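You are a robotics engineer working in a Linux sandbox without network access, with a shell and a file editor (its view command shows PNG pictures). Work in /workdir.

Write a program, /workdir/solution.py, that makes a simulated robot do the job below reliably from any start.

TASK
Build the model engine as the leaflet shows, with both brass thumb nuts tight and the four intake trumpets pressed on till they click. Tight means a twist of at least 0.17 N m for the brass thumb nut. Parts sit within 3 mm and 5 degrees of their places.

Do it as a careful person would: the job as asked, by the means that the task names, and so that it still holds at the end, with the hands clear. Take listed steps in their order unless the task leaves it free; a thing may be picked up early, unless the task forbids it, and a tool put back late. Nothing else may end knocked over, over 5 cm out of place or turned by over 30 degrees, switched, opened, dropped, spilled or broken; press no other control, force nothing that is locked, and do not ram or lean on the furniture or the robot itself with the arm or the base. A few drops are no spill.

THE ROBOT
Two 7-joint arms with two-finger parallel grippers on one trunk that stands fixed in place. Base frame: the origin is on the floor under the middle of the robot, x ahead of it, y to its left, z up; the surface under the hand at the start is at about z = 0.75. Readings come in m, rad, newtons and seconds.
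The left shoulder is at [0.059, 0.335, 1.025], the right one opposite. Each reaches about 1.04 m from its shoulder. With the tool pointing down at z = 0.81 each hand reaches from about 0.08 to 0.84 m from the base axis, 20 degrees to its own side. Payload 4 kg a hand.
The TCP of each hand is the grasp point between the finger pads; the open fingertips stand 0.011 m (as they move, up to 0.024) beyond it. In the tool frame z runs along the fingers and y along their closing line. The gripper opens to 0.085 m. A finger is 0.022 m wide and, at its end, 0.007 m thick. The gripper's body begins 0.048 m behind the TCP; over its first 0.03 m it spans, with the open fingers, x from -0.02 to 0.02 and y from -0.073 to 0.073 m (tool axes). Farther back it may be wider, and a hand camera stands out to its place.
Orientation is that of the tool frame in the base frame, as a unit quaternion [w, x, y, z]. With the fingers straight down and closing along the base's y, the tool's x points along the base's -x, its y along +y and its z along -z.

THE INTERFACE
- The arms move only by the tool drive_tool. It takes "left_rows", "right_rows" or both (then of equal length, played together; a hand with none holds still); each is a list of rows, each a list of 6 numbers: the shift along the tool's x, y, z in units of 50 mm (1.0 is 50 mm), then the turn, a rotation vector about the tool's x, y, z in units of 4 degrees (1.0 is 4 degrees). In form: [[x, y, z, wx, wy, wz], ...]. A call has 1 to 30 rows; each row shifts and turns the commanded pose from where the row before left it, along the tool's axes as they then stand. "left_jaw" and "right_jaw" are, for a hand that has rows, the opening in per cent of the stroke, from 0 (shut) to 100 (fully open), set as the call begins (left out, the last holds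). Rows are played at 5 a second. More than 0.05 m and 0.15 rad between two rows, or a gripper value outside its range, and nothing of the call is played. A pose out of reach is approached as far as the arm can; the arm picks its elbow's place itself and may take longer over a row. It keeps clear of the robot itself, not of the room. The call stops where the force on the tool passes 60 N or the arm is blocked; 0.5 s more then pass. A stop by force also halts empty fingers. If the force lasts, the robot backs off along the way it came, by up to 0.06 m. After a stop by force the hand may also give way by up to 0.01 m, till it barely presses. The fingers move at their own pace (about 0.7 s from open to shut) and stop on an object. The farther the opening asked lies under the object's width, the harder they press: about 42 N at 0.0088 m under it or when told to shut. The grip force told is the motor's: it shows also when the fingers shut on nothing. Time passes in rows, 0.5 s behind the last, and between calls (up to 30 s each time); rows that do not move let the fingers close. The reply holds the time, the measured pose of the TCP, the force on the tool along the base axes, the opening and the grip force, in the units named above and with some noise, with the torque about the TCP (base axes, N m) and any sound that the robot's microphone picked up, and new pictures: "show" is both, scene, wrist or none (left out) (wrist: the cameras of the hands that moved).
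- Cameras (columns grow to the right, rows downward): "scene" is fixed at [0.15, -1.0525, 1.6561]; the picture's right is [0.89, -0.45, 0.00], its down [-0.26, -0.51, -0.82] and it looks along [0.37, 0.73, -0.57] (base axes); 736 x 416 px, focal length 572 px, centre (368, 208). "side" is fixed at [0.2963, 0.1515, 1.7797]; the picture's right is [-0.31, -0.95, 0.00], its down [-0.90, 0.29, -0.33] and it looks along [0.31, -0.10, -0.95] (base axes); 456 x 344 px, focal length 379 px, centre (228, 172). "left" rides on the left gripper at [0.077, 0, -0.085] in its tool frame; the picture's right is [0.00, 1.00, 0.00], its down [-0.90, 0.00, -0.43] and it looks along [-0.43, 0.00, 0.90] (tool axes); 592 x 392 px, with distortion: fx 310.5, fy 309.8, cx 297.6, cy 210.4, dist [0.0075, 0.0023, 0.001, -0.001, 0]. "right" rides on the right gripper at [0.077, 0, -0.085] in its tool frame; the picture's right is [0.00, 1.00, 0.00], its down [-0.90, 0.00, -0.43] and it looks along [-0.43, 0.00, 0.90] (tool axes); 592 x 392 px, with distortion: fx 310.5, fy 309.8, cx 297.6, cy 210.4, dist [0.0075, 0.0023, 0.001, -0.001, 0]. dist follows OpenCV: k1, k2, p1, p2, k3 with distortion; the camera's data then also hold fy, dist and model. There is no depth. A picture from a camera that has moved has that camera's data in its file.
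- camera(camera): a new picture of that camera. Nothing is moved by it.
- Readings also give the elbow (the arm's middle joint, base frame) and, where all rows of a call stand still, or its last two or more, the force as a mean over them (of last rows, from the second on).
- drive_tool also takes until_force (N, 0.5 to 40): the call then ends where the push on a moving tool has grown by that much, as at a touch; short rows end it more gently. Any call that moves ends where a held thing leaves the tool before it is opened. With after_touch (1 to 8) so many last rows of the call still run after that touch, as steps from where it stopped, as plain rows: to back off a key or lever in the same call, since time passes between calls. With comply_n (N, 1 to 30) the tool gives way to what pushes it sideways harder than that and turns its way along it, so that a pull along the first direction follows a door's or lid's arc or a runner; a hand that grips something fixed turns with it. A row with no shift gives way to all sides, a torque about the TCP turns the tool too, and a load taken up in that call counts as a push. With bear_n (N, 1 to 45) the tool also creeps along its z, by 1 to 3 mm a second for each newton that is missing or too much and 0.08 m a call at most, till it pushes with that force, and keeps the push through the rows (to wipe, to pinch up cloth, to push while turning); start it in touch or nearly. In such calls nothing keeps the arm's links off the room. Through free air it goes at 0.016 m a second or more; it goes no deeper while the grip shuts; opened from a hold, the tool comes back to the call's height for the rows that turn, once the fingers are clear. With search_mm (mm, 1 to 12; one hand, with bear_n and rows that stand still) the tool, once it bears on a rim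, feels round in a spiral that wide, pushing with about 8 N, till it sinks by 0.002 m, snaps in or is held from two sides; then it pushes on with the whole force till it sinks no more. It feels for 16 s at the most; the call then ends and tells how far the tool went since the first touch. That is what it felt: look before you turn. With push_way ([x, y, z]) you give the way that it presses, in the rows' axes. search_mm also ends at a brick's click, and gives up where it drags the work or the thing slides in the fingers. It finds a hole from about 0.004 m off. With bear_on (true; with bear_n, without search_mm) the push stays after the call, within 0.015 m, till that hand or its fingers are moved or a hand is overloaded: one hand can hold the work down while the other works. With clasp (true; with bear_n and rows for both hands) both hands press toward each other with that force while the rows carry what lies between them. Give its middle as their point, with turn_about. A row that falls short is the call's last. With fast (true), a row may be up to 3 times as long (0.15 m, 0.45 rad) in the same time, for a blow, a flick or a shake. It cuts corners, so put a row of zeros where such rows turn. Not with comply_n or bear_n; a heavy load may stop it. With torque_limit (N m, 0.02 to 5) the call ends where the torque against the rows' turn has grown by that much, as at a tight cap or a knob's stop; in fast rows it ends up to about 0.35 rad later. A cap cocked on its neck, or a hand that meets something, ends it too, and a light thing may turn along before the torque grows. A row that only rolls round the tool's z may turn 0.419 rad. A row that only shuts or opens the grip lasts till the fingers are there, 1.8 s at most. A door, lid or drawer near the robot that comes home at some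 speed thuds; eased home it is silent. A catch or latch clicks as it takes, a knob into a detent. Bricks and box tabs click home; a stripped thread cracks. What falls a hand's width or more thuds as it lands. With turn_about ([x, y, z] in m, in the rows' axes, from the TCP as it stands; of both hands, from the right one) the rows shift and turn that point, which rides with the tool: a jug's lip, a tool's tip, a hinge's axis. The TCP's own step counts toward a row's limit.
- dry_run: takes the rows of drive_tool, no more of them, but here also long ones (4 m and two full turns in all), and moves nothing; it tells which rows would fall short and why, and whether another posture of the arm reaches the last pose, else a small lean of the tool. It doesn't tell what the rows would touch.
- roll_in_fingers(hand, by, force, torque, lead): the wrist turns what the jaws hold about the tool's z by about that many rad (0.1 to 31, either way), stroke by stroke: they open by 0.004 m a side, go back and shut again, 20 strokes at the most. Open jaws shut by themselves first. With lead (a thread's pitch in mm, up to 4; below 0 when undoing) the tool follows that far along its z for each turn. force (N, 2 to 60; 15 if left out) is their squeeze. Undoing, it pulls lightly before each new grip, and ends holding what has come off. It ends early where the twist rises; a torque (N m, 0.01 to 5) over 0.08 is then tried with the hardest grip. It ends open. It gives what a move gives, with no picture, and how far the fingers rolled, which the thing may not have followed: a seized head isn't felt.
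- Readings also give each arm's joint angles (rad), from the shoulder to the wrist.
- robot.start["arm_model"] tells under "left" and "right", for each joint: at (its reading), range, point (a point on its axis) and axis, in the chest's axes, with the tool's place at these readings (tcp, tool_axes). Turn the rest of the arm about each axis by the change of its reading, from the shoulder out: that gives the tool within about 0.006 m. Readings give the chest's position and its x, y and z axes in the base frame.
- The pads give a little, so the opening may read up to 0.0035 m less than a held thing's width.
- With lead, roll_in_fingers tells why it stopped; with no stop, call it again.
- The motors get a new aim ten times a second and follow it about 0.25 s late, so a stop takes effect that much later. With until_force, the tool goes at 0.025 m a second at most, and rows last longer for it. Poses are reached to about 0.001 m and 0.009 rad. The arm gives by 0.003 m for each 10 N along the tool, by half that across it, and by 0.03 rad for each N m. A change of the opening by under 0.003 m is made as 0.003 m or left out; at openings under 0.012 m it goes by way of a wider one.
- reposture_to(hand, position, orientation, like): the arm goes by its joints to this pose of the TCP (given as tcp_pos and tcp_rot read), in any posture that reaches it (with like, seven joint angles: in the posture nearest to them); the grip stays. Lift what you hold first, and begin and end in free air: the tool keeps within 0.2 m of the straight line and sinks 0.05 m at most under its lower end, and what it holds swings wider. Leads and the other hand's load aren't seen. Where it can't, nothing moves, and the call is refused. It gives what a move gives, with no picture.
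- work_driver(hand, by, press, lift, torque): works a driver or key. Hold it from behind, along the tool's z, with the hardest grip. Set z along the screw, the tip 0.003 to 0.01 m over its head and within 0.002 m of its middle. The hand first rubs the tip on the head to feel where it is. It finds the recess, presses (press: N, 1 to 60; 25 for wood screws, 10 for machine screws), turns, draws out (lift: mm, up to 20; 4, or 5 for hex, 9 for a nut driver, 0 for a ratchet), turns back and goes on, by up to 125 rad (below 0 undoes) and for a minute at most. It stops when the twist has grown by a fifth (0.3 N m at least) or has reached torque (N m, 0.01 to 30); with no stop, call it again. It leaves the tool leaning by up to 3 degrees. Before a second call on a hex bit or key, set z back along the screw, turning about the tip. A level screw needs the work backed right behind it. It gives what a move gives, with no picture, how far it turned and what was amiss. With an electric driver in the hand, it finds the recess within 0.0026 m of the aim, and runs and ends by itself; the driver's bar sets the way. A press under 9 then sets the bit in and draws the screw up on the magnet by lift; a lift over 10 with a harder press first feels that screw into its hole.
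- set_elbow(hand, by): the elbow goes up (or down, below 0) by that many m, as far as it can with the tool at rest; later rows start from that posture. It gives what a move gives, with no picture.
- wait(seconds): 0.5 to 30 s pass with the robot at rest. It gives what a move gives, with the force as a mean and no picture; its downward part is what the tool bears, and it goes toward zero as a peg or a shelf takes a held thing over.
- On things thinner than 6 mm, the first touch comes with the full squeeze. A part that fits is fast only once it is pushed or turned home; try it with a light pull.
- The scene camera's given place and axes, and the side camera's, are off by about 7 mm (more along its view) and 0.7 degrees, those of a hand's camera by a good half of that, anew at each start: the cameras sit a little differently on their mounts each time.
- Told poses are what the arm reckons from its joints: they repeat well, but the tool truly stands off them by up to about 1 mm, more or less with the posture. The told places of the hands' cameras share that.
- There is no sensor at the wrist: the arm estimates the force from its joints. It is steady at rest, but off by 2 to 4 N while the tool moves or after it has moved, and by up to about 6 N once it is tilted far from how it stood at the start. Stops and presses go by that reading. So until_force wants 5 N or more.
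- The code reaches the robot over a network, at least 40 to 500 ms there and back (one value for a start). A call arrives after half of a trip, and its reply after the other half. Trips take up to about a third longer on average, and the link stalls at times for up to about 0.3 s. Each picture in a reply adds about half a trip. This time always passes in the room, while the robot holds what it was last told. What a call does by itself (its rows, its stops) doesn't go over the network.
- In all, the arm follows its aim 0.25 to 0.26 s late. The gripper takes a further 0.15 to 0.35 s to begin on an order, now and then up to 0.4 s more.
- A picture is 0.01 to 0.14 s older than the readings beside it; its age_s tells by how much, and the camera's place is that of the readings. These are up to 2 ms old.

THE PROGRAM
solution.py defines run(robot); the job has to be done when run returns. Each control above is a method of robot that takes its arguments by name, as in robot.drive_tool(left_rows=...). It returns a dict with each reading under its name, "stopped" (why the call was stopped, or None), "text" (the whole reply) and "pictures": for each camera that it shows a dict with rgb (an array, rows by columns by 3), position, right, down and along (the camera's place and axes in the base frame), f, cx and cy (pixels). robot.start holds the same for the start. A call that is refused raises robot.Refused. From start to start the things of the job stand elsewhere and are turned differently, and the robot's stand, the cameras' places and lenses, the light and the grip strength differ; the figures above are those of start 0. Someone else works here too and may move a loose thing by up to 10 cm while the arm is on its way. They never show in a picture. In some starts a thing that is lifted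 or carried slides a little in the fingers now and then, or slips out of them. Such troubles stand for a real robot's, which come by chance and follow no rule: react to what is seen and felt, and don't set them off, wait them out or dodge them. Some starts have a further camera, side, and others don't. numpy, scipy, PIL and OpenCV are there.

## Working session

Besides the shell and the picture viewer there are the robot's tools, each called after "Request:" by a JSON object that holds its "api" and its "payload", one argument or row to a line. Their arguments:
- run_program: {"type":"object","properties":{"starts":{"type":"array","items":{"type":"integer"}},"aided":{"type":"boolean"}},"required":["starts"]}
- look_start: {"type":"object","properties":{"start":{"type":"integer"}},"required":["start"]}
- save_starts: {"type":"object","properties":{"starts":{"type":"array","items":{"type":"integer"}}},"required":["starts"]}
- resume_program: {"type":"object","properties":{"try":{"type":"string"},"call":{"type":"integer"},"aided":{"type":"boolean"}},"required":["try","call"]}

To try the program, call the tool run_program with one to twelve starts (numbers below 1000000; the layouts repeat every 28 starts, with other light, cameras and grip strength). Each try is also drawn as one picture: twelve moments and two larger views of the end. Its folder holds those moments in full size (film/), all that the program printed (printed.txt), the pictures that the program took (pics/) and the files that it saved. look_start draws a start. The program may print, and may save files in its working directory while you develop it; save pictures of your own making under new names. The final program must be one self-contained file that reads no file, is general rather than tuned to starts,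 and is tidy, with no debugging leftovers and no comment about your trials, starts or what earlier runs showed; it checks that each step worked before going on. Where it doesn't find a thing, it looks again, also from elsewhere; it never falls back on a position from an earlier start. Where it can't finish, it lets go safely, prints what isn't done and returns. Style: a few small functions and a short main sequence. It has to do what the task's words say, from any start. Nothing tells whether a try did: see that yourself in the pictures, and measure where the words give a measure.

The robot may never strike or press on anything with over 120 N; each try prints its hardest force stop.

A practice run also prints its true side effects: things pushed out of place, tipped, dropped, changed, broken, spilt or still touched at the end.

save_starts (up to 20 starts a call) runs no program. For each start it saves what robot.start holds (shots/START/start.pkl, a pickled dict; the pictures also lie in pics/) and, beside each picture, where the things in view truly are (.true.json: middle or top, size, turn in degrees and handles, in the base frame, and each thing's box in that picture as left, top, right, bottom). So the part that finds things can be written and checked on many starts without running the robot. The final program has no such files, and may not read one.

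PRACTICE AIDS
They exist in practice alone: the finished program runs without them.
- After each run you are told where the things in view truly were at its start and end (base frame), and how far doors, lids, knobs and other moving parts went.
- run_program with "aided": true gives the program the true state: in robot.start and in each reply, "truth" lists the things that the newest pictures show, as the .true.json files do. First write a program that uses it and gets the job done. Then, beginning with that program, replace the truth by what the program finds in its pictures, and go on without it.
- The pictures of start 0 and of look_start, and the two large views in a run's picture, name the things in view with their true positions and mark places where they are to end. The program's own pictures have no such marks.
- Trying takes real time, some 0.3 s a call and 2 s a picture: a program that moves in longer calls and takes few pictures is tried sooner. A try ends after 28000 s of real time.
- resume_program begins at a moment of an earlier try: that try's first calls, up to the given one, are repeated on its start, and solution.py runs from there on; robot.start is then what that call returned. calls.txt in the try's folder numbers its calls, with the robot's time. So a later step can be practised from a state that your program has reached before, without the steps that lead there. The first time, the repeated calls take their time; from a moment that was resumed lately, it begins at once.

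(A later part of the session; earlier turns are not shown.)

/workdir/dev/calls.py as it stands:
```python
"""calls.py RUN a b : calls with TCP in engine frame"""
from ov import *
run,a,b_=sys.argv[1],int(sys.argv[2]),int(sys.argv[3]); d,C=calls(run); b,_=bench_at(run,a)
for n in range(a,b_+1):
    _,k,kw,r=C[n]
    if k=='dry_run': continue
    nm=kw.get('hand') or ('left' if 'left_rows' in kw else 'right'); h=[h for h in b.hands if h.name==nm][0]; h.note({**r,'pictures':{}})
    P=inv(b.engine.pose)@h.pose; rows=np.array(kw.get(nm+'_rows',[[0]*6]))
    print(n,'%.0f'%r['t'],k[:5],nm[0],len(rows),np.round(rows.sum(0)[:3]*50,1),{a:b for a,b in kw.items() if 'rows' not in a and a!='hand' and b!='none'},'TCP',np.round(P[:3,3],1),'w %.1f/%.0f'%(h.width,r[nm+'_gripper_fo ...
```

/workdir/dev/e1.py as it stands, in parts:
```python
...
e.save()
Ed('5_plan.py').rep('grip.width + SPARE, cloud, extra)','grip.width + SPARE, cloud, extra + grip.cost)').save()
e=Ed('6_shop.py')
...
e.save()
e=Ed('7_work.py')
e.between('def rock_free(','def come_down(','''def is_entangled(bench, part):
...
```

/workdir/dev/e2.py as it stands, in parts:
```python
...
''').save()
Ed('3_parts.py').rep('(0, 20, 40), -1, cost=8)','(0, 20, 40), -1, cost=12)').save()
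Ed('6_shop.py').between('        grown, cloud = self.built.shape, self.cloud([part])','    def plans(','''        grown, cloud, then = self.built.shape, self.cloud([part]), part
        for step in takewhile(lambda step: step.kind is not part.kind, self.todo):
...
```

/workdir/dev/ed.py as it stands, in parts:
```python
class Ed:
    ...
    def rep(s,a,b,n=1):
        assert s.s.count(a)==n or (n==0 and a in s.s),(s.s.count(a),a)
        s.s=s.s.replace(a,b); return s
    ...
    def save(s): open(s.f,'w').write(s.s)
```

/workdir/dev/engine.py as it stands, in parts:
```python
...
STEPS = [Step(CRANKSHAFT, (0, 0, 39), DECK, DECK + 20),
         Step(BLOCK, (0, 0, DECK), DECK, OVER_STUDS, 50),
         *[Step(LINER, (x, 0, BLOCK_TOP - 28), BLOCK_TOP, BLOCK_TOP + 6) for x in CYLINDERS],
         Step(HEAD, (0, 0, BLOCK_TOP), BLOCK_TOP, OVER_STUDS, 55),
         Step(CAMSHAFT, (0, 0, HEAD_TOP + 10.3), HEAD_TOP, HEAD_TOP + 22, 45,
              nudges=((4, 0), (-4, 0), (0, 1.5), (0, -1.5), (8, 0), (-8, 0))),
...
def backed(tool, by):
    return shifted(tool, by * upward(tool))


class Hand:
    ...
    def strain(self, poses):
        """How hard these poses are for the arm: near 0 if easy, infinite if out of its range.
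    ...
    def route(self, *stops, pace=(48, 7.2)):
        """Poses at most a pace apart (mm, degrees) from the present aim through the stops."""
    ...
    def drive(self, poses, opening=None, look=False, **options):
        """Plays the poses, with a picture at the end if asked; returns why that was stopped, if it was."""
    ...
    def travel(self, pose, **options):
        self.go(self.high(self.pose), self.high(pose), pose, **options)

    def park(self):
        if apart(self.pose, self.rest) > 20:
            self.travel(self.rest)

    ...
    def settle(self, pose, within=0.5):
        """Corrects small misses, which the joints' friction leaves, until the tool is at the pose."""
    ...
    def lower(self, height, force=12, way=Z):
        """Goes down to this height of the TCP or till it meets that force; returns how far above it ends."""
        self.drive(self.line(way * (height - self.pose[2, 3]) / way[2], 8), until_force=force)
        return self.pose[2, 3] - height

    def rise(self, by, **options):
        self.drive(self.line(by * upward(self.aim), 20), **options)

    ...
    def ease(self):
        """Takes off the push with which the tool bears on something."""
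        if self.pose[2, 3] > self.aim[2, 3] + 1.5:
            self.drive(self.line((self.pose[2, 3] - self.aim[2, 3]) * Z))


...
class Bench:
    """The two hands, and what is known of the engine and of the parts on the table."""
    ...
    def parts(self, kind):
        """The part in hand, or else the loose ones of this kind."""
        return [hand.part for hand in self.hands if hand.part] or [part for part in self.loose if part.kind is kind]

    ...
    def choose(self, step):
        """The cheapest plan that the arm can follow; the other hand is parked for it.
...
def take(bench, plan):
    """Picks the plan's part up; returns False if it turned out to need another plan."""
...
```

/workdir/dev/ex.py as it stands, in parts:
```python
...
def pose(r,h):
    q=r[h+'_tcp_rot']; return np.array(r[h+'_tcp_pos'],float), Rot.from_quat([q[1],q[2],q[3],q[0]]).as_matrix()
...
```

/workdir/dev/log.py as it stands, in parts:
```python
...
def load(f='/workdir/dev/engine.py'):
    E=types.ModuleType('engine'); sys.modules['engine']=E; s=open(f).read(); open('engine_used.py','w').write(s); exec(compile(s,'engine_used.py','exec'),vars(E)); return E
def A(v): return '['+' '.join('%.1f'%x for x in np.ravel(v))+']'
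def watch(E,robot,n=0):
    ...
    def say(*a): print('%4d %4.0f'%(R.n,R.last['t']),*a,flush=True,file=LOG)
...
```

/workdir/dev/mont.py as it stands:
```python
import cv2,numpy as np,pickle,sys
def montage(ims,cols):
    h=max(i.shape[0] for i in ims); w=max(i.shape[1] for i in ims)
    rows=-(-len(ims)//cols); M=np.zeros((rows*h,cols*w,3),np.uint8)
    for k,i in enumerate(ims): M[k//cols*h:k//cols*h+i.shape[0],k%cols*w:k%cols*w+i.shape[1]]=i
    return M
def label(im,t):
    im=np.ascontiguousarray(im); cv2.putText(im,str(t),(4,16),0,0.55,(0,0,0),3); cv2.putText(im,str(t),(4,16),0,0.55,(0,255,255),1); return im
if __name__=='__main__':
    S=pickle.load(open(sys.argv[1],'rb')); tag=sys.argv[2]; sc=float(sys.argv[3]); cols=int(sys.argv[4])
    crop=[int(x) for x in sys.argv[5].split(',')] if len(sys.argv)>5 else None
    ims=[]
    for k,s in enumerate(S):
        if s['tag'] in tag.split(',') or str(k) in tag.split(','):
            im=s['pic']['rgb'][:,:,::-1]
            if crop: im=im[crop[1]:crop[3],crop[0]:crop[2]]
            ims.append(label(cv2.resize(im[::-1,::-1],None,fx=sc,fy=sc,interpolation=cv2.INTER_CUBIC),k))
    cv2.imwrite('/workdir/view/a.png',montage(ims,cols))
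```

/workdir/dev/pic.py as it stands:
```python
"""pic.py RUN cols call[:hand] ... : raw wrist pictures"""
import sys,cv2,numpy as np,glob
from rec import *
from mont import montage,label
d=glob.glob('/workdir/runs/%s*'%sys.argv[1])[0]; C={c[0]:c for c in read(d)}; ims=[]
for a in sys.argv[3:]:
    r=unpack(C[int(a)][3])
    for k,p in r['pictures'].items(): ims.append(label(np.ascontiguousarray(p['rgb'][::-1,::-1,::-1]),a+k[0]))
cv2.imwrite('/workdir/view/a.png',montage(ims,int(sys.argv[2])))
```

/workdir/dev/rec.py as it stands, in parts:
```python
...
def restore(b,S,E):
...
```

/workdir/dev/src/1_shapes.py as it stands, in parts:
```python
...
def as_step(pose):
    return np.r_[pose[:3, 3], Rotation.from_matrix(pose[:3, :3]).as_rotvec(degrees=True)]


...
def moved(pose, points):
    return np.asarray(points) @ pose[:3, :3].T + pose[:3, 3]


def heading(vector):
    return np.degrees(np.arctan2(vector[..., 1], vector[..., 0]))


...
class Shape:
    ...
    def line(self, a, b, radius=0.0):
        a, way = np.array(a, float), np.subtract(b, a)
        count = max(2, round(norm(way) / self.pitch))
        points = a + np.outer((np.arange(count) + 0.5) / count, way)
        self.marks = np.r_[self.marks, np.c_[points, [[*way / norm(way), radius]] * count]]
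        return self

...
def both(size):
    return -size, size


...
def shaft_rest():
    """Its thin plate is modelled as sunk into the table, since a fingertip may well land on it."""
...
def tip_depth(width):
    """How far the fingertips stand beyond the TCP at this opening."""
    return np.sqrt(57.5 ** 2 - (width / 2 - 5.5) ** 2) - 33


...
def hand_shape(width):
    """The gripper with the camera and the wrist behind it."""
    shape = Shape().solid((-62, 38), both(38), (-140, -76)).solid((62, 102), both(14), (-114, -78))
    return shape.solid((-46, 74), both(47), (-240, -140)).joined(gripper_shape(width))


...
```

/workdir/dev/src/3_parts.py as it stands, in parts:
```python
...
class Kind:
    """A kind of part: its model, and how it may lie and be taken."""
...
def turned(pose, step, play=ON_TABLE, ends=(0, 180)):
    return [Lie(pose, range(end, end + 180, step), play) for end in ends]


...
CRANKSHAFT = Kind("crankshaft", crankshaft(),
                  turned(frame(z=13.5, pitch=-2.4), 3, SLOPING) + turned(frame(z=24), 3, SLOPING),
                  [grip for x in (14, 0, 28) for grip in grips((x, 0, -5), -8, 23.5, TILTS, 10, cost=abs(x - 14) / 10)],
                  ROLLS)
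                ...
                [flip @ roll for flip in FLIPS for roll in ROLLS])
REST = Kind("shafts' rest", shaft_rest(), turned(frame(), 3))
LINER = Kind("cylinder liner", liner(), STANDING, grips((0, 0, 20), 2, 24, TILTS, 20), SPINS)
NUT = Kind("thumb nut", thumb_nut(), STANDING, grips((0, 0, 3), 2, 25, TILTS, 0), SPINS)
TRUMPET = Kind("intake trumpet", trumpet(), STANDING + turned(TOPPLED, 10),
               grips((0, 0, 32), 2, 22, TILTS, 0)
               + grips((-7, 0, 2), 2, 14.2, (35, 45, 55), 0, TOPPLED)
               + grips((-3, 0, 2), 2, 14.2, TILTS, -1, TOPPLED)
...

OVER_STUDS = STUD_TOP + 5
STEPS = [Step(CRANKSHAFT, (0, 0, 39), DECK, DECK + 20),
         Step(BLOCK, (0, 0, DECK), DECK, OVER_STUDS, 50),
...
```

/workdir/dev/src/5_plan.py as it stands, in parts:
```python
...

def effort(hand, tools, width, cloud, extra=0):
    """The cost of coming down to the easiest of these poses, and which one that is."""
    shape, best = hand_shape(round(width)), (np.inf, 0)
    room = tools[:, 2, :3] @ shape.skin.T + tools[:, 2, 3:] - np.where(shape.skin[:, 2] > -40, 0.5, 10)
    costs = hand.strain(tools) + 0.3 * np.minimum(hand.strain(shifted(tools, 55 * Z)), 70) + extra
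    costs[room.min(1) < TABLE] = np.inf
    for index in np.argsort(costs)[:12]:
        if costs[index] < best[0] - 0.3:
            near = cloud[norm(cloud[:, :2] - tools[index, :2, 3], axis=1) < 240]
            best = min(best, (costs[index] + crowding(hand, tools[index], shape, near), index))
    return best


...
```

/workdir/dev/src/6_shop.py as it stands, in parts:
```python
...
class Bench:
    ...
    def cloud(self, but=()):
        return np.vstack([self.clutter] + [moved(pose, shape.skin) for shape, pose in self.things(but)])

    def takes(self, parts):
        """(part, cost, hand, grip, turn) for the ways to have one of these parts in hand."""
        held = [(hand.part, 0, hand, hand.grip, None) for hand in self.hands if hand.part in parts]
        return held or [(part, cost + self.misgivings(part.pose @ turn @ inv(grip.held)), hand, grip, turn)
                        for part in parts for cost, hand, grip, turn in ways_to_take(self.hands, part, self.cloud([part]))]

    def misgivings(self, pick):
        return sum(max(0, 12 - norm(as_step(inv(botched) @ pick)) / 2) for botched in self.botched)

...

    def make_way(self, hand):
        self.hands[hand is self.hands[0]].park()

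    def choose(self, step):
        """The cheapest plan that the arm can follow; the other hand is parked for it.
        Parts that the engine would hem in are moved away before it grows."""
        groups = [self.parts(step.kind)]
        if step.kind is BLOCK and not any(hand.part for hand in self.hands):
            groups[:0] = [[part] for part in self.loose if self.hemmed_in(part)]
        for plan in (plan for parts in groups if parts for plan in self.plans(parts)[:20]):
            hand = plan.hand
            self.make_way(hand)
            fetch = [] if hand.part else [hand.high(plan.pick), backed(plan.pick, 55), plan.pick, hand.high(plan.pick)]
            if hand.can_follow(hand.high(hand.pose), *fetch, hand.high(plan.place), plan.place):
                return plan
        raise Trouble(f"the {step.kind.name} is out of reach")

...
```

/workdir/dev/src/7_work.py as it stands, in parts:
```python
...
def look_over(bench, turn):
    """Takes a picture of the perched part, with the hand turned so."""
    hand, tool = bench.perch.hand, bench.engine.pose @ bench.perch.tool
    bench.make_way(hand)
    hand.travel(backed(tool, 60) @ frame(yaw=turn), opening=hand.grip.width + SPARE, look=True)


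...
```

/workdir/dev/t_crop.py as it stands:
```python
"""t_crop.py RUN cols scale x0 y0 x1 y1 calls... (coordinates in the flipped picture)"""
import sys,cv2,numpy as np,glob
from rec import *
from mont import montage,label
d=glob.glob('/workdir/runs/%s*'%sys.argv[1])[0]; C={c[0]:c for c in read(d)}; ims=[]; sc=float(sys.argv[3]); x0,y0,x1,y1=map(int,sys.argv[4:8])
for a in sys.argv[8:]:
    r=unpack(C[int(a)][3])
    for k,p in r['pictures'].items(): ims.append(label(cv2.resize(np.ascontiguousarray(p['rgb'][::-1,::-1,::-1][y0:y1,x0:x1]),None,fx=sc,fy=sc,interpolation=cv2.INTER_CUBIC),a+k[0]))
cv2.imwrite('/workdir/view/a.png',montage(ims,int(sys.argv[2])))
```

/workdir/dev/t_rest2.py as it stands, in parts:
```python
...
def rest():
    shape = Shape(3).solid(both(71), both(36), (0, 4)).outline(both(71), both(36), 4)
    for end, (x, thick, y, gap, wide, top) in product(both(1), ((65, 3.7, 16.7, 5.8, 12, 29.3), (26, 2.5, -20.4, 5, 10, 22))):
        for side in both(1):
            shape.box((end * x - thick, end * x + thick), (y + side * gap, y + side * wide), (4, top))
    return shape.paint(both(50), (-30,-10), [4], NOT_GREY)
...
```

View /workdir/view/a.png

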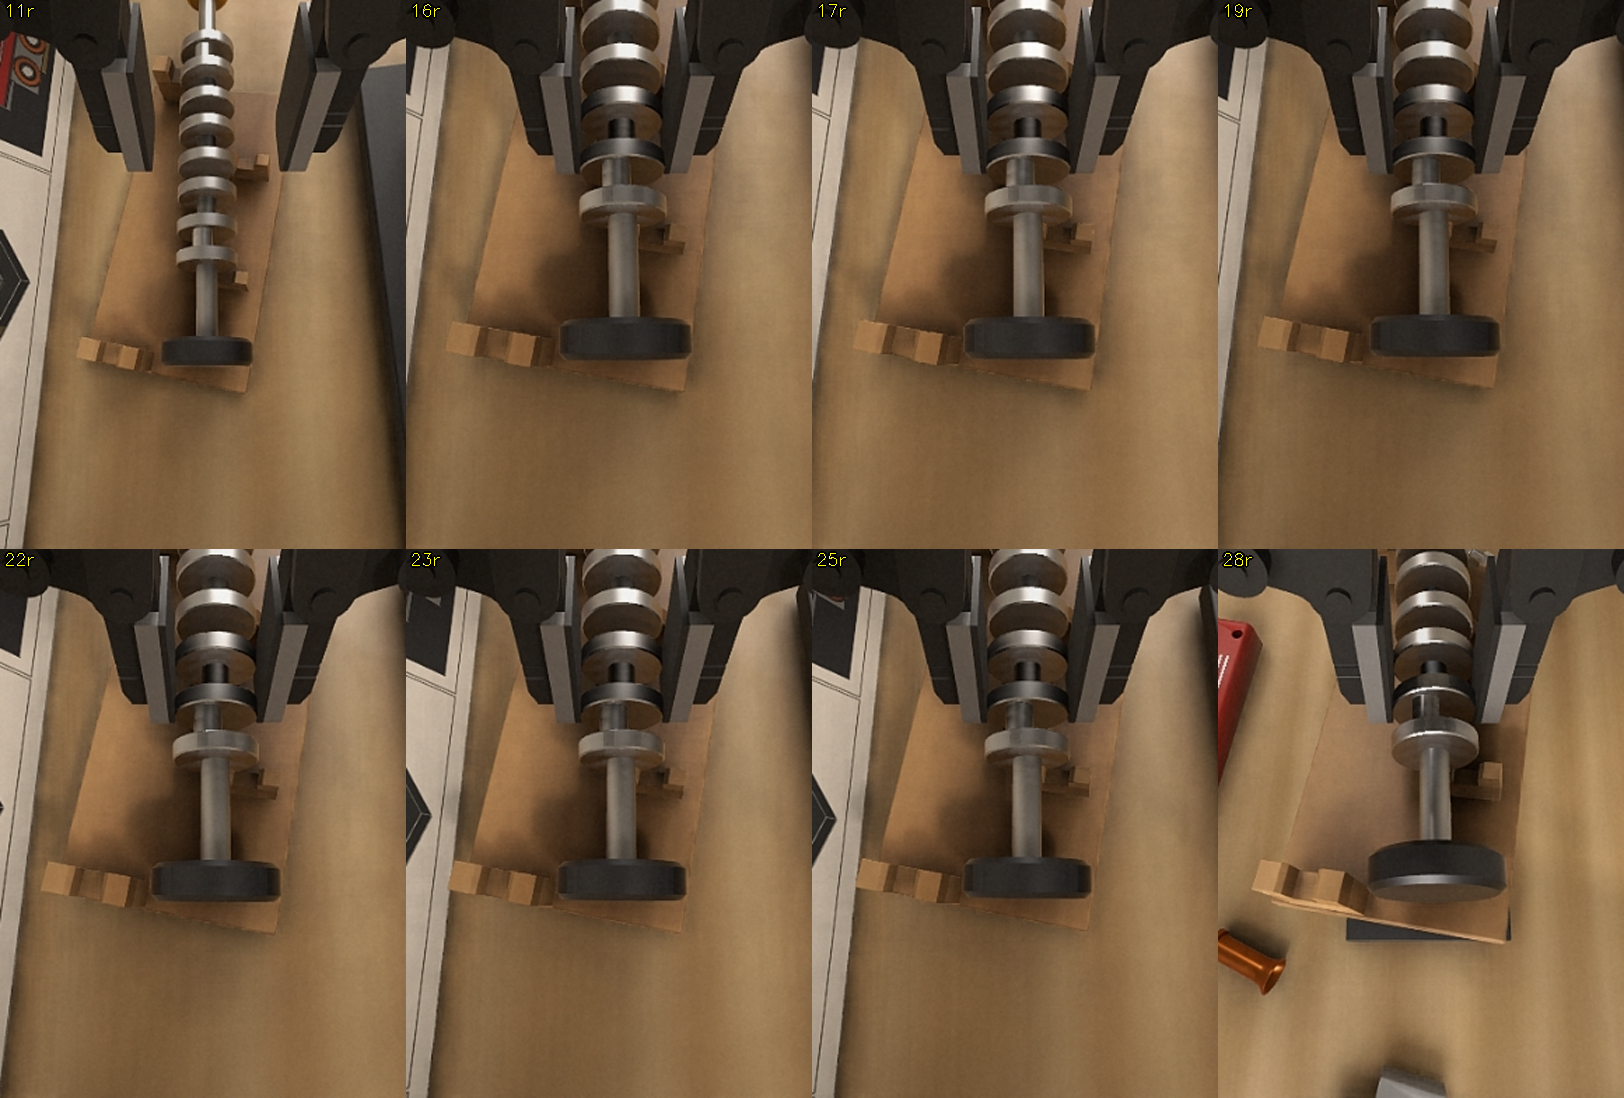

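```bash
cd /workdir
ls runs/024_start50/state_* | head -4; head -14 runs/024_start50/calls.txt | cut -c1-100
cat > solution.py <<'EOF'
import sys; sys.path.insert(0,'/workdir/dev')
from log import *
def run(robot):
    E=load(); G=watch(E,robot,9); b=E.Bench(G.R); restore(b,pickle.load(open('/workdir/runs/024_start50/state_8.pkl','rb')),E)
    for h in b.hands: h.aim=h.pose
    from numpy.linalg import inv
    frame,DOWN,Z=E.frame,E.DOWN,E.Z
    c=b.parts(E.CRANKSHAFT)[0]; h=b.hands[1]
    top=E.moved(c.pose,(84.5,0,0))+17*Z
    tool=frame(*top,0,-12)@DOWN@frame(z=-E.tip_depth(0))
    h.travel(E.backed(tool,40),opening=0,look=True); h.settle(E.backed(tool,25),1)
    G.say('touch',h.lower(tool[2,3]-3,8),h.push)
    for i in range(9):
        h.drive(h.line(-3.5*Z,2),look=i%3==2); G.say('push',A(h.pose[:3,3]-tool[:3,3]),A(h.reply['right_wrist_force']))
        if h.push>30: break
    h.ease(); h.rise(55,look=True)
    E.is_entangled=lambda *a:False
    for i in range(3):
        plan=b.choose(E.STEPS[0])
        if E.take(b,plan): break
    h.rise(10,look=True)
EOF
```

```text
runs/024_start50/state_141.pkl
runs/024_start50/state_144.pkl
runs/024_start50/state_199.pkl
runs/024_start50/state_202.pkl
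1 1.1 s drive_tool
2 2.1 s drive_tool
3 4.3 s drive_tool
4 7.1 s drive_tool
5 8.9 s drive_tool
6 10.8 s drive_tool
7 13.4 s drive_tool
8 15.3 s drive_tool
9 49.4 s drive_tool
10 49.7 s dry_run
11 54.1 s drive_tool
12 56.6 s drive_tool
13 59.0 s drive_tool
14 59.9 s drive_tool
```

Request:
{"api": "resume_program", "payload": {
  "try": "024_start50",
  "call": 9
}}

```text
start 50: the program ran to its end; ended at 85 s after 22 calls; force stops 0; side effects: eng crank is still touched; picture: runs/025_start50/film.png
truly, at the start (base frame, m): engine crankcase middle [0.6, -0.07, 0.82], turned -88.0 degrees; crankshaft middle [0.716, -0.128, 0.777], turned 91.0 degrees; cylinder block middle [0.459, 0.172, 0.77], turned 151.0 degrees; cylinder liner middle [0.774, 0.261, 0.764], turned -149.0 degrees; cylinder liner middle [0.578, 0.08, 0.764], turned 150.0 degrees; cylinder liner middle [0.642, 0.185, 0.764], turned -140.0 degrees; cylinder liner middle [0.671, 0.236, 0.764], turned -75.0 degrees; cylinder head middle [0.568, -0.317, 0.767], turned -104.0 degrees; camshaft middle [0.655, 0.093, 0.757], turned 142.0 degrees; cam cover middle [0.448, -0.041, 0.762], turned -98.0 degrees; brass thumb nut middle [0.703, -0.444, 0.757], turned -74.0 degrees; brass thumb nut middle [0.702, -0.295, 0.757], turned 74.0 degrees; intake trumpet middle [0.495, -0.185, 0.76], turned 66.0 degrees; intake trumpet middle [0.811, -0.37, 0.76], turned 148.0 degrees; intake trumpet middle [0.696, -0.347, 0.76], turned -133.0 degrees; intake trumpet middle [0.757, -0.335, 0.76], turned -44.0 degrees
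truly, at the end (base frame, m): engine crankcase middle [0.6, -0.07, 0.82], turned -88.0 degrees; crankshaft middle [0.706, -0.127, 0.842], turned 90.0 degrees; cylinder block middle [0.459, 0.172, 0.77], turned 151.0 degrees; cylinder liner middle [0.774, 0.261, 0.764], turned -149.0 degrees; cylinder liner middle [0.578, 0.08, 0.764], turned 150.0 degrees; cylinder liner middle [0.642, 0.185, 0.764], turned -140.0 degrees; cylinder liner middle [0.671, 0.236, 0.764], turned -75.0 degrees; cylinder head middle [0.568, -0.317, 0.767], turned -104.0 degrees; camshaft middle [0.655, 0.093, 0.757], turned 142.0 degrees; cam cover middle [0.448, -0.041, 0.762], turned -98.0 degrees; brass thumb nut middle [0.703, -0.444, 0.757], turned -74.0 degrees; brass thumb nut middle [0.702, -0.295, 0.757], turned 74.0 degrees; intake trumpet middle [0.495, -0.185, 0.76], turned 66.0 degrees; intake trumpet middle [0.811, -0.37, 0.76], turned 148.0 degrees; intake trumpet middle [0.696, -0.347, 0.76], turned -133.0 degrees; intake trumpet middle [0.757, -0.335, 0.76], turned -44.0 degrees
```

```bash
cd /workdir; cat runs/025_start50/log.txt | cut -c1-150; cd dev; python pic.py 025_start50 2 10 15 16 22 || python calls.py 025_start50 10 22
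```

```text
  12   55   lower left 2.6  F [-0.2 -0.6 4.3] 
  12   55 touch 2.5900410107041125 4.3
  13   56 push [0.8 0.4 -0.3] [0.5 0.6 7.5]
  14   58 push [1.3 0.6 -0.6] [0.5 -0.1 10.8]
  15   59 push [2.2 0.6 -1.0] [-1.9 -1.5 15.4]
  16   60 push [2.3 0.7 -1.2] [-1.2 -1.1 18.6]
  17   62 push [2.5 0.9 -1.3] [-2.6 -2.0 22.1]
  18   63 push [3.2 1.2 -1.2] [-3.8 -2.4 25.8]
  19   64 push [3.2 1.4 -1.4] [-3.5 -2.6 30.8]
  22   67 PLAN crankshaft r cost 10 from [716.1 -129.4 27.2] tilt 14 -> seat tilt 10 0.6s J56 [60.5 76.9]
  23   73   spot 35/35/12/12/16/16/2/2 m 29 [0.4 -1.1 0.1 -0.0 0.0 -1.1]
  30   83   took w 23.7
```

```bash
cd /workdir/dev; python t_crop.py 025_start50 4 1.4 150 0 440 392 10 15 19 21 23 31
```

```text
(no output)
```

View /workdir/view/a.png

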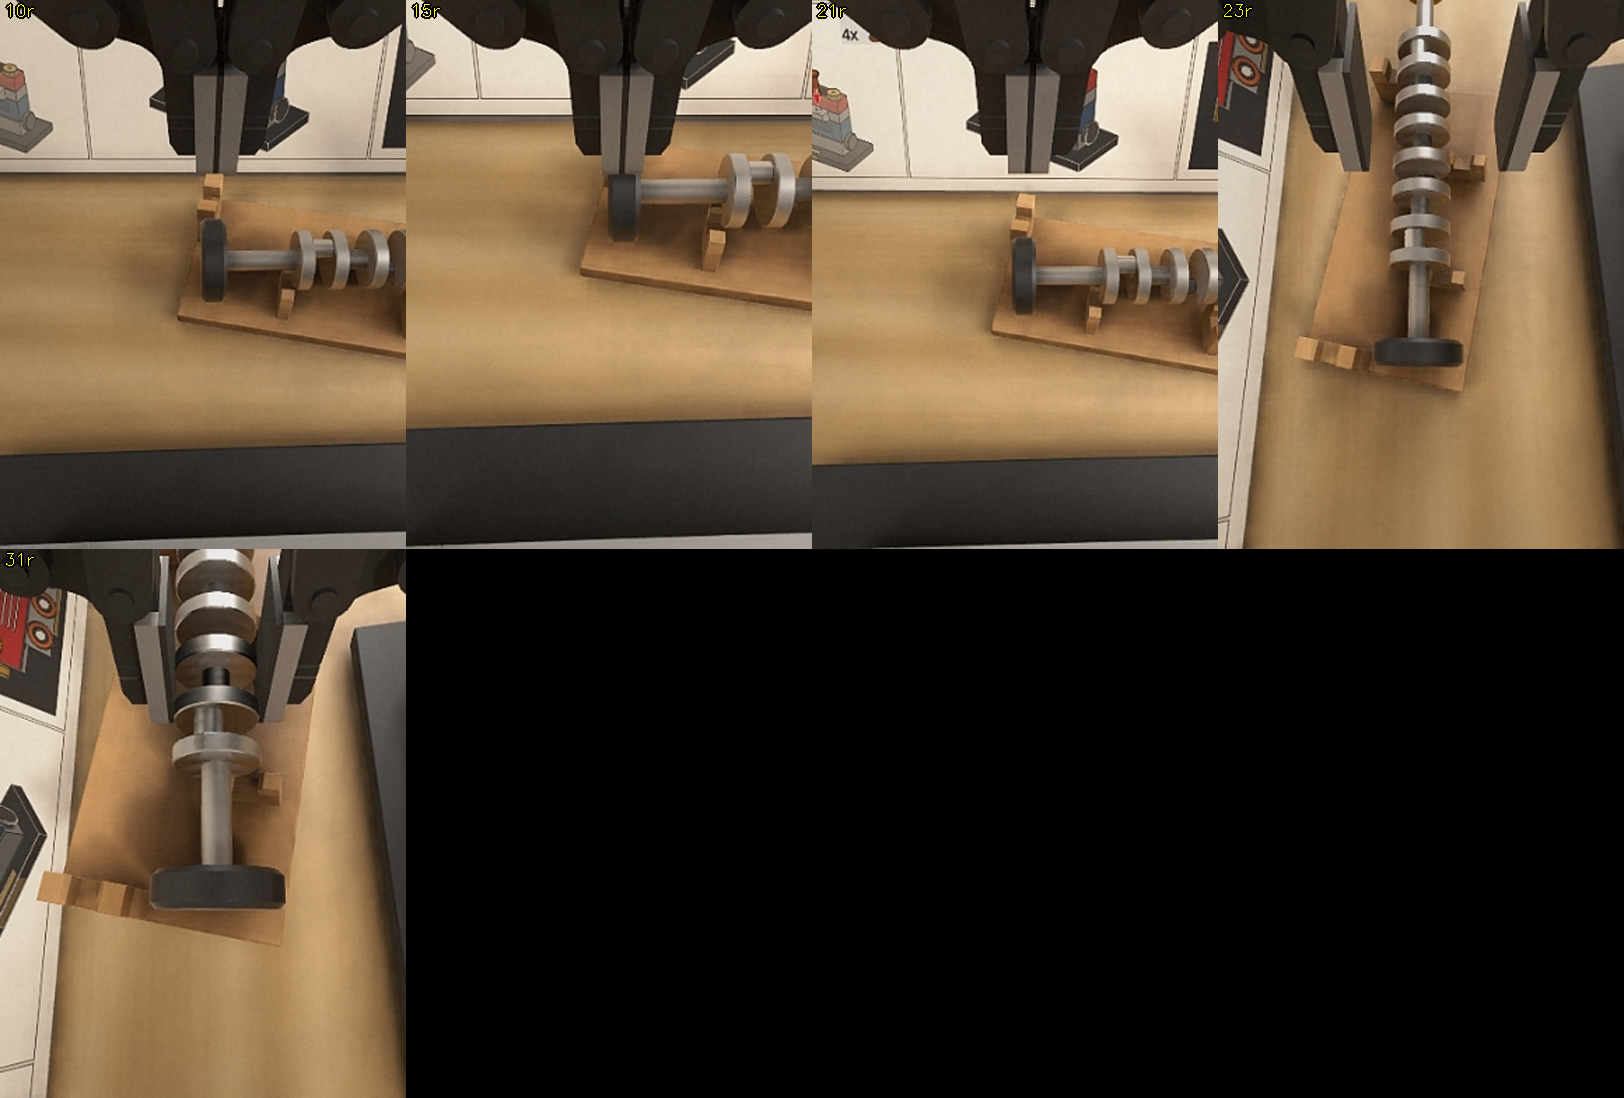

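```bash
cd /workdir; cat > solution.py <<'EOF'
import sys; sys.path.insert(0,'/workdir/dev')
from log import *
def run(robot):
    E=load(); G=watch(E,robot,15); b=E.Bench(G.R); restore(b,pickle.load(open('/workdir/runs/024_start50/state_8.pkl','rb')),E)
    for h in b.hands: h.aim=h.pose
    from numpy.linalg import inv
    frame,DOWN,Z=E.frame,E.DOWN,E.Z
    c=b.parts(E.CRANKSHAFT)[0]; h=b.hands[1]
    shaft=c.pose; held=inv(h.pose)@shaft; yaw=E.heading(shaft[:3,0])
    for height,amp in ((2,25),(2,25),(5,25),(5,25),(9,25),(9,25),(14,25),(30,14)):
        for by in (amp,-amp):
            p=frame(*shaft[:3,3]+height*Z,yaw,0,by)@inv(held)
            r=h.drive(h.route(p)+[p]); G.say(height,by,r,A(E.as_step(inv(p)@h.pose)),A(h.reply['right_wrist_force']),A(100*np.array(h.reply['right_ft_torque'])),'%.1f'%h.width,A(np.degrees(h.joints)))
        h.drive(h.route(frame(*shaft[:3,3]+height*Z,yaw,0,0)@inv(held)),look=True)
    h.rise(30,look=True)
EOF
```

```text
(no output)
```

Request:
{"api": "resume_program", "payload": {
  "try": "024_start50",
  "call": 15
}}

```text
start 50: the program ran to its end; ended at 124 s after 25 calls; force stops 0; side effects: eng crank is still touched; picture: runs/026_start50/film.png
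truly, at the start (base frame, m): engine crankcase middle [0.6, -0.07, 0.82], turned -88.0 degrees; crankshaft middle [0.716, -0.128, 0.777], turned 91.0 degrees; cylinder block middle [0.459, 0.172, 0.77], turned 151.0 degrees; cylinder liner middle [0.774, 0.261, 0.764], turned -149.0 degrees; cylinder liner middle [0.578, 0.08, 0.764], turned 150.0 degrees; cylinder liner middle [0.642, 0.185, 0.764], turned -140.0 degrees; cylinder liner middle [0.671, 0.236, 0.764], turned -75.0 degrees; cylinder head middle [0.568, -0.317, 0.767], turned -104.0 degrees; camshaft middle [0.655, 0.093, 0.757], turned 142.0 degrees; cam cover middle [0.448, -0.041, 0.762], turned -98.0 degrees; brass thumb nut middle [0.703, -0.444, 0.757], turned -74.0 degrees; brass thumb nut middle [0.702, -0.295, 0.757], turned 74.0 degrees; intake trumpet middle [0.495, -0.185, 0.76], turned 66.0 degrees; intake trumpet middle [0.811, -0.37, 0.76], turned 148.0 degrees; intake trumpet middle [0.696, -0.347, 0.76], turned -133.0 degrees; intake trumpet middle [0.757, -0.335, 0.76], turned -44.0 degrees
truly, at the end (base frame, m): engine crankcase middle [0.6, -0.07, 0.82], turned -88.0 degrees; crankshaft middle [0.709, -0.128, 0.846], turned 90.0 degrees; cylinder block middle [0.459, 0.172, 0.77], turned 151.0 degrees; cylinder liner middle [0.774, 0.261, 0.764], turned -149.0 degrees; cylinder liner middle [0.578, 0.08, 0.764], turned 150.0 degrees; cylinder liner middle [0.642, 0.185, 0.764], turned -140.0 degrees; cylinder liner middle [0.671, 0.236, 0.764], turned -75.0 degrees; cylinder head middle [0.568, -0.317, 0.767], turned -104.0 degrees; camshaft middle [0.655, 0.093, 0.757], turned 142.0 degrees; cam cover middle [0.448, -0.041, 0.762], turned -98.0 degrees; brass thumb nut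 middle [0.703, -0.444, 0.757], turned -74.0 degrees; brass thumb nut middle [0.702, -0.295, 0.757], turned 74.0 degrees; intake trumpet middle [0.495, -0.185, 0.76], turned 66.0 degrees; intake trumpet middle [0.811, -0.37, 0.76], turned 148.0 degrees; intake trumpet middle [0.696, -0.347, 0.76], turned -133.0 degrees; intake trumpet middle [0.757, -0.335, 0.76], turned -44.0 degrees
```

```bash
cd /workdir; cat runs/026_start50/log.txt | cut -c1-190; cd dev; python t_crop.py 026_start50 5 1.1 150 0 440 392 18 21 24 27 30 33 36 39 40
```

```text
  16   64    TEXT: None | right hand out of reach, approached as far as the arm can: row 4 (row 4: joint 4 at its end (1 is at the shoulder); short by 0.002 m and 0.087 rad)
  16   64 2 25 None [-1.3 -1.9 -1.7 -5.8 -0.4 -1.3] [1.5 0.4 2.2] [-17.0 -10.0 3.0] 24.0 [13.5 84.4 -45.0 1.2 33.2 101.3 73.9]
  17   67 2 -25 None [1.1 -0.6 -0.6 0.4 0.8 0.8] [1.6 1.0 3.1] [18.0 2.0 -1.0] 23.7 [18.8 49.0 -0.5 95.1 59.7 0.1 14.4]
  19   72    TEXT: None | right hand out of reach, approached as far as the arm can: row 4 (row 4: joint 4 at its end (1 is at the shoulder); short by 0.002 m and 0.105 rad)
  19   72 2 25 None [0.5 -1.5 -0.4 -5.5 0.5 -1.1] [1.5 -0.8 3.2] [-9.0 -1.0 -4.0] 23.7 [13.0 84.2 -42.5 2.4 29.8 100.7 73.3]
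  20   75 2 -25 None [0.6 -0.5 -1.1 0.1 0.5 0.3] [0.7 1.2 4.6] [18.0 6.0 -1.0] 24.0 [20.0 48.9 1.0 95.4 54.4 -0.4 19.3]
  22   80    TEXT: None | right hand out of reach, approached as far as the arm can: row 4 (row 4: joint 4 at its end (1 is at the shoulder); short by 0.002 m and 0.105 rad)
  22   80 5 25 None [-1.0 -3.5 4.5 -5.3 -0.2 -0.5] [0.8 0.6 0.0] [1.0 15.0 16.0] 23.7 [12.7 82.9 -28.6 5.2 16.3 99.6 72.7]
  23   84 5 -25 None [-1.3 0.8 0.3 0.1 0.7 0.3] [-1.6 -1.1 1.7] [14.0 -16.0 -2.0] 23.7 [18.9 48.8 -0.2 95.1 30.6 0.1 44.0]
  25   88    TEXT: None | right hand out of reach, approached as far as the arm can: row 4 (row 4: joint 4 at its end (1 is at the shoulder); short by 0.003 m and 0.105 rad)
  25   88 5 25 None [-0.6 -1.5 0.5 -5.7 0.6 -1.4] [-0.2 0.2 -0.6] [7.0 -16.0 -5.0] 23.1 [13.2 83.4 -15.0 2.3 2.5 101.1 74.3]
  26   91 5 -25 None [-0.3 0.4 -0.5 0.1 -0.1 0.2] [-0.1 -0.4 1.8] [3.0 0.0 -11.0] 23.7 [20.7 48.7 1.5 94.9 13.0 0.7 60.3]
  28   96    TEXT: None | right hand out of reach, approached as far as the arm can: row 4 (row 4: joint 4 at its end (1 is at the shoulder); short by 0.003 m and 0.105 rad)
  28   96 9 25 None [0.0 -2.7 0.4 -5.5 0.2 -0.6] [1.2 -0.4 -1.3] [19.0 5.0 8.0] 23.7 [13.3 82.6 -12.8 3.3 0.5 101.1 73.5]
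  29  100 9 -25 None [0.2 -0.6 -0.1 -0.1 -0.1 -0.3] [-0.6 -0.5 -0.3] [-6.0 -9.0 2.0] 23.7 [20.9 48.3 1.8 95.2 9.1 0.6 64.5]
  31  104    TEXT: None | right hand out of reach, approached as far as the arm can: row 4 (row 4: joint 4 at its end (1 is at the shoulder); short by 0.003 m and 0.105 rad)
  31  104 9 25 None [-0.9 -1.5 0.4 -5.8 -0.1 -1.0] [0.6 -0.1 0.3] [3.0 4.0 6.0] 23.1 [13.4 82.9 -14.3 2.5 2.3 101.4 73.9]
  32  107 9 -25 None [0.1 -0.5 -0.6 0.3 0.1 -0.1] [-1.0 0.5 0.9] [-27.0 -16.0 4.0] 23.1 [20.4 48.2 1.2 95.1 2.9 1.0 70.9]
  34  112    TEXT: None | right hand out of reach, approached as far as the arm can: row 4 (row 4: joint 4 at its end (1 is at the shoulder); short by 0.003 m and 0.105 rad)
  34  112 14 25 None [-0.0 -3.3 3.8 -5.3 0.2 -0.9] [0.6 -0.9 -1.4] [25.0 1.0 -6.0] 23.7 [13.6 83.3 -9.7 1.1 -2.6 102.8 73.7]
  35  115 14 -25 None [-0.3 0.2 -0.0 -0.2 0.3 0.0] [-0.7 -0.3 -1.7] [13.0 -6.0 -9.0] 23.7 [20.0 47.7 0.9 95.2 5.3 0.9 68.7]
  37  119 30 14 None [-0.1 -0.0 0.6 -0.2 -0.1 -0.1] [0.6 0.9 -3.2] [2.0 11.0 8.0] 23.7 [11.7 69.0 -11.3 30.4 0.1 82.4 74.0]
  38  121 30 -14 None [0.8 0.3 -0.2 0.2 0.1 -0.1] [-0.9 0.6 -2.0] [2.0 -6.0 -11.0] 23.7 [14.1 48.4 -6.5 81.7 3.9 24.8 72.1]
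```

View /workdir/view/a.png

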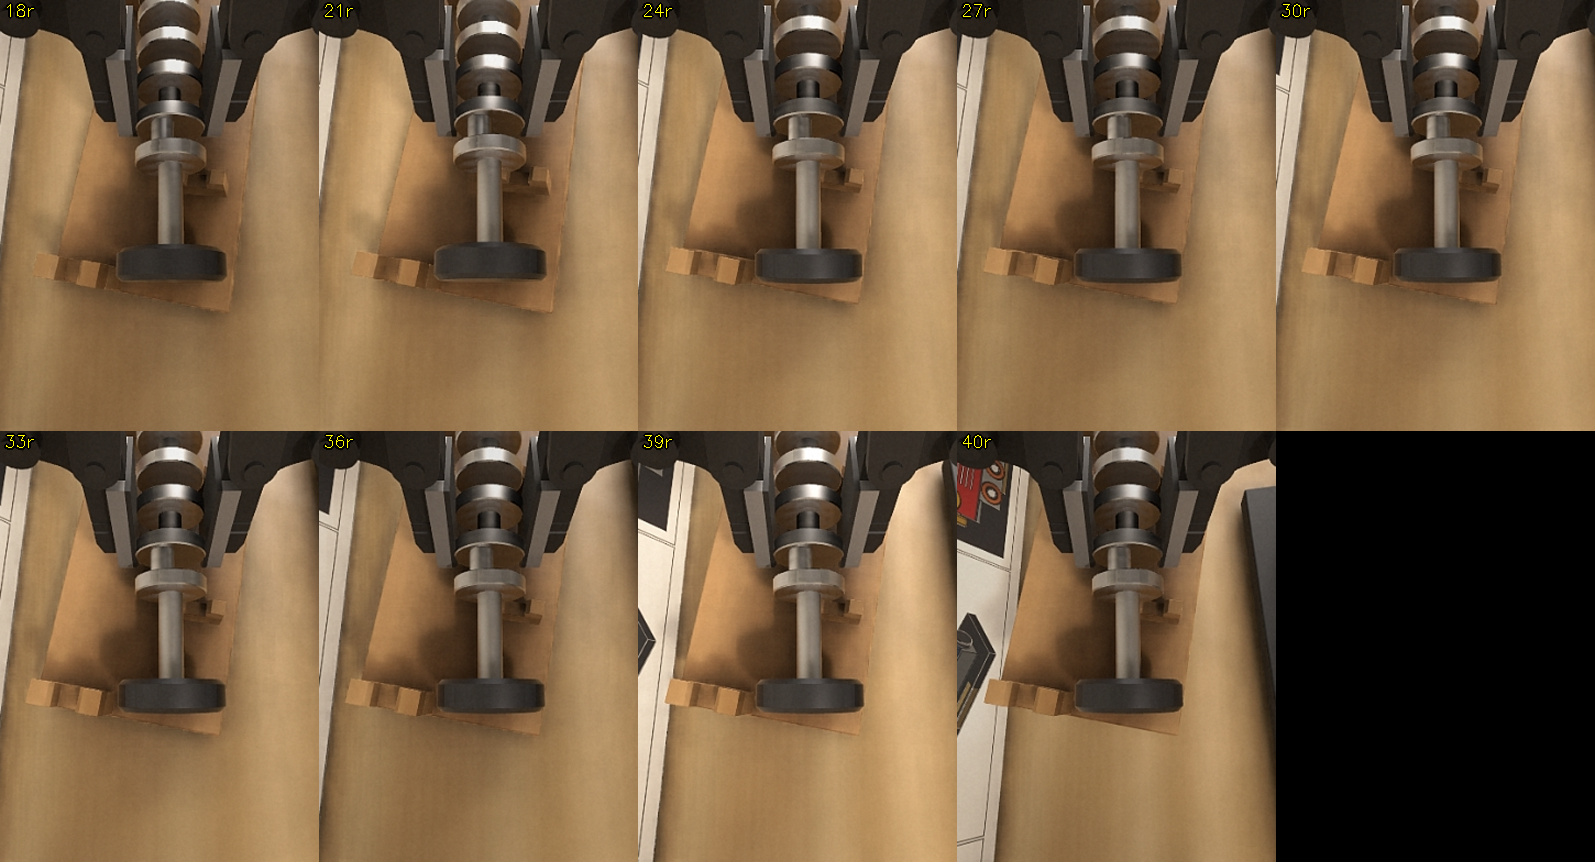

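```bash
cd /workdir/dev; cat > e3.py <<'EOF'
from ed import Ed
e=Ed('3_parts.py')
e.rep('''REST = Kind("shafts' rest", shaft_rest(), turned(frame(), 3))
''','')
e.rep('''OVER_STUDS = STUD_TOP + 5
''','''REST = Kind("shafts' rest", shaft_rest(), turned(frame(), 3))
PINS = np.array([frame(x, y, 8, way, 30) @ frame(yaw=yaw) @ DOWN @ frame(z=-tip_depth(0))  # shut fingers on its plate
                 for x, y, way, yaw in product((-46, 0, 46), both(24), range(0, 360, 45), range(0, 360, 45))])

OVER_STUDS = STUD_TOP + 5
''')
e.save()
e=Ed('5_plan.py')
e.rep('def effort(hand, tools, width, cloud, extra=0):','def effort(hand, tools, width, cloud, extra=0, tries=12):')
e.rep('np.argsort(costs)[:12]','np.argsort(costs)[:tries]')
e.save()
e=Ed('6_shop.py')
e.rep('''    def misgivings(''','''    def snags(self, part):
        """The points of the rest that stand between the webs of a crankshaft which lies askew on it."""
        points = [moved(rest.pose, REST.shape.skin) for rest in self.loose if rest.kind is REST and part.kind is CRANKSHAFT]
        points = np.reshape(points, (-1, 3))
        off = moved(inv(part.pose), points)
        return points[(abs(off[:, 0]) < 53) & (norm(off[:, 1:], axis=1) < 13)]

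    def pinning(self, part, hand, tool):
        """The cost and the pose in which the other hand holds the rest down while this one lifts the part."""
        tools = next(rest.pose for rest in self.loose if rest.kind is REST) @ PINS
        lifted = np.r_[moved(part.pose, part.kind.shape.skin), moved(tool, hand_shape(24).skin)]
        far = norm(tools[:, :3, 3] - self.snags(part).mean(0), axis=1)
        cost, index = effort(self.other(hand), tools, 0, np.r_[self.cloud(), lifted, lifted + 20 * Z], far / 20, 80)
        return cost, tools[index]

    def misgivings(''')
e.rep('''    def make_way(self, hand):
        self.hands[hand is self.hands[0]].park()
''','''    def other(self, hand):
        return self.hands[hand is self.hands[0]]
''').rep('self.make_way(hand)','self.other(hand).park()')
e.save()
Ed('7_work.py').rep('bench.make_way(hand)','bench.other(hand).park()').save()
EOF
python e3.py; cat > t_pin.py <<'EOF'
from sv import *
for run in ('024_start50','024_start31'):
    b=Bench(FR0()); restore(b,pickle.load(open('/workdir/runs/%s/state_8.pkl'%run,'rb')),E); c=b.parts(CRANKSHAFT)[0]; rest=[p for p in b.loose if p.kind is REST][0]
    print(run,'snags in rest',np.round(moved(inv(rest.pose),b.snags(c)).mean(0)),len(b.snags(c)))
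    t=time.time(); out=[]
    for part,cost,hand,grip,turn in b.takes([c]):
        pick=c.pose@turn@inv(grip.held); pc,pin=b.pinning(c,hand,pick); out.append((cost+pc,cost,hand,grip,pick,pin))
    print('%.0fs'%(time.time()-t),len(out))
    for tot,cost,hand,grip,pick,pin in sorted(out,key=lambda o:o[0])[:10]:
        tip=lambda T,w:moved(T,tip_depth(w)*Z)
        print('%.0f=%.0f+ %s final %d'%(tot,cost,hand.name[0],grip.final),'x',np.round(moved(inv(c.pose),tip(pick,24))[0]),'z',np.round(pick[:3,2],2),'cam',np.round(pick[:2,0],1),'| pin',np.round(moved(inv(rest.pose),tip(pin,0))),'z',np.round(pin[:3,2],2),'cam',np.round(pin[:2,0],1),'strain %.0f'%b.other(hand).strain(pin),'gap %.0f'%hand_shape(0).gap(moved(inv(pin)@pick,hand_shape(24).skin)).min())
EOF
python t_pin.py
```

```text
024_start50 snags in rest [41. -1. 23.] 28
58s 72
37=4+ l final 0 x 28.0 z [ 0.16 -0.49 -0.86] cam [-0.1 -0.9] | pin [ 46. -24.   8.] z [ 0.09  0.49 -0.87] cam [-1.   0.2] strain 2 gap 16
38=5+ l final 0 x 28.0 z [ 0.33 -0.33 -0.88] cam [0.1 0.9] | pin [ 46. -24.   8.] z [ 0.09  0.49 -0.87] cam [-1.   0.2] strain 2 gap 10
38=5+ l final 0 x 28.0 z [ 0.16 -0.49 -0.86] cam [0.1 0.9] | pin [ 46. -24.   8.] z [ 0.09  0.49 -0.87] cam [-1.   0.2] strain 2 gap 26
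39=6+ l final 0 x 14.0 z [ 0.16 -0.49 -0.86] cam [-0.1 -0.9] | pin [ 46. -24.   8.] z [ 0.09  0.49 -0.87] cam [-1.   0.2] strain 2 gap 9
40=7+ l final 0 x 14.0 z [ 0.16 -0.49 -0.86] cam [0.1 0.9] | pin [ 46. -24.   8.] z [ 0.09  0.49 -0.87] cam [-1.   0.2] strain 2 gap 16
41=7+ r final 0 x -0.0 z [-0.01  0.5  -0.86] cam [-0.   0.9] | pin [ -0. -24.   8.] z [ 0.49 -0.09 -0.87] cam [-0.2 -1. ] strain 2 gap -0
41=4+ l final 1 x 28.0 z [ 0.34 -0.16 -0.93] cam [-0. -1.] | pin [46. 24.  8.] z [ 0.09  0.49 -0.87] cam [-1.   0.2] strain 2 gap 5
42=4+ l final 0 x 28.0 z [ 0.33 -0.33 -0.88] cam [-0.1 -0.9] | pin [46. 24.  8.] z [ 0.09  0.49 -0.87] cam [-1.   0.2] strain 2 gap 17
42=7+ r final 0 x -0.0 z [-0.01  0.35 -0.94] cam [-0.   0.9] | pin [ -0. -24.   8.] z [ 0.49 -0.09 -0.87] cam [-0.2 -1. ] strain 2 gap 2
42=8+ r final 0 x -0.0 z [-0.01  0.5  -0.86] cam [ 0.  -0.9] | pin [ -0. -24.   8.] z [ 0.49 -0.09 -0.87] cam [-0.2 -1. ] strain 2 gap -0
024_start31 snags in rest [65. 26. 25.] 17
46s 76
12=2+ r final 1 x 14.0 z [ 0.19  0.23 -0.96] cam [0. 1.] | pin [-0. 24.  8.] z [-0.03 -0.5  -0.87] cam [-0.  -0.9] strain 4 gap 10
12=2+ r final 0 x 14.0 z [ 0.19  0.39 -0.9 ] cam [-0.   0.9] | pin [ 0. 24.  8.] z [ 0.5  -0.03 -0.87] cam [-0.1 -1. ] strain 5 gap 8
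13=3+ r final 0 x 14.0 z [ 0.19  0.55 -0.82] cam [-0.   0.8] | pin [ 0. 24.  8.] z [ 0.5  -0.03 -0.87] cam [-0.1 -1. ] strain 5 gap 22
13=2+ r final 1 x 14.0 z [ 0.35  0.04 -0.94] cam [0.1 1. ] | pin [-0. 24.  8.] z [ 0.33 -0.37 -0.87] cam [ 0.6 -0.6] strain 4 gap 9
13=3+ r final 1 x 14.0 z [ 0.19  0.23 -0.96] cam [-0. -1.] | pin [-0. 24.  8.] z [-0.03 -0.5  -0.87] cam [-0.  -0.9] strain 4 gap 37
13=3+ r final 1 x 14.0 z [ 0.35  0.04 -0.94] cam [-0.1 -1. ] | pin [-0. 24.  8.] z [-0.03 -0.5  -0.87] cam [-0.  -0.9] strain 4 gap 23
13=3+ r final 1 x 28.0 z [ 0.19  0.23 -0.96] cam [0. 1.] | pin [-0. 24.  8.] z [-0.03 -0.5  -0.87] cam [-0.  -0.9] strain 4 gap 19
13=3+ r final 0 x 14.0 z [ 0.19  0.39 -0.9 ] cam [ 0.  -0.9] | pin [-0. 24.  8.] z [-0.03 -0.5  -0.87] cam [-0.  -0.9] strain 4 gap 50
13=3+ r final 1 x 14.0 z [ 0.33 -0.13 -0.93] cam [-0.1 -1. ] | pin [-0. 24.  8.] z [-0.03 -0.5  -0.87] cam [-0.  -0.9] strain 4 gap 7
13=4+ r final 0 x 28.0 z [ 0.19  0.39 -0.9 ] cam [-0.   0.9] | pin [ 0. 24.  8.] z [ 0.5  -0.03 -0.87] cam [-0.1 -1. ] strain 5 gap 17
```

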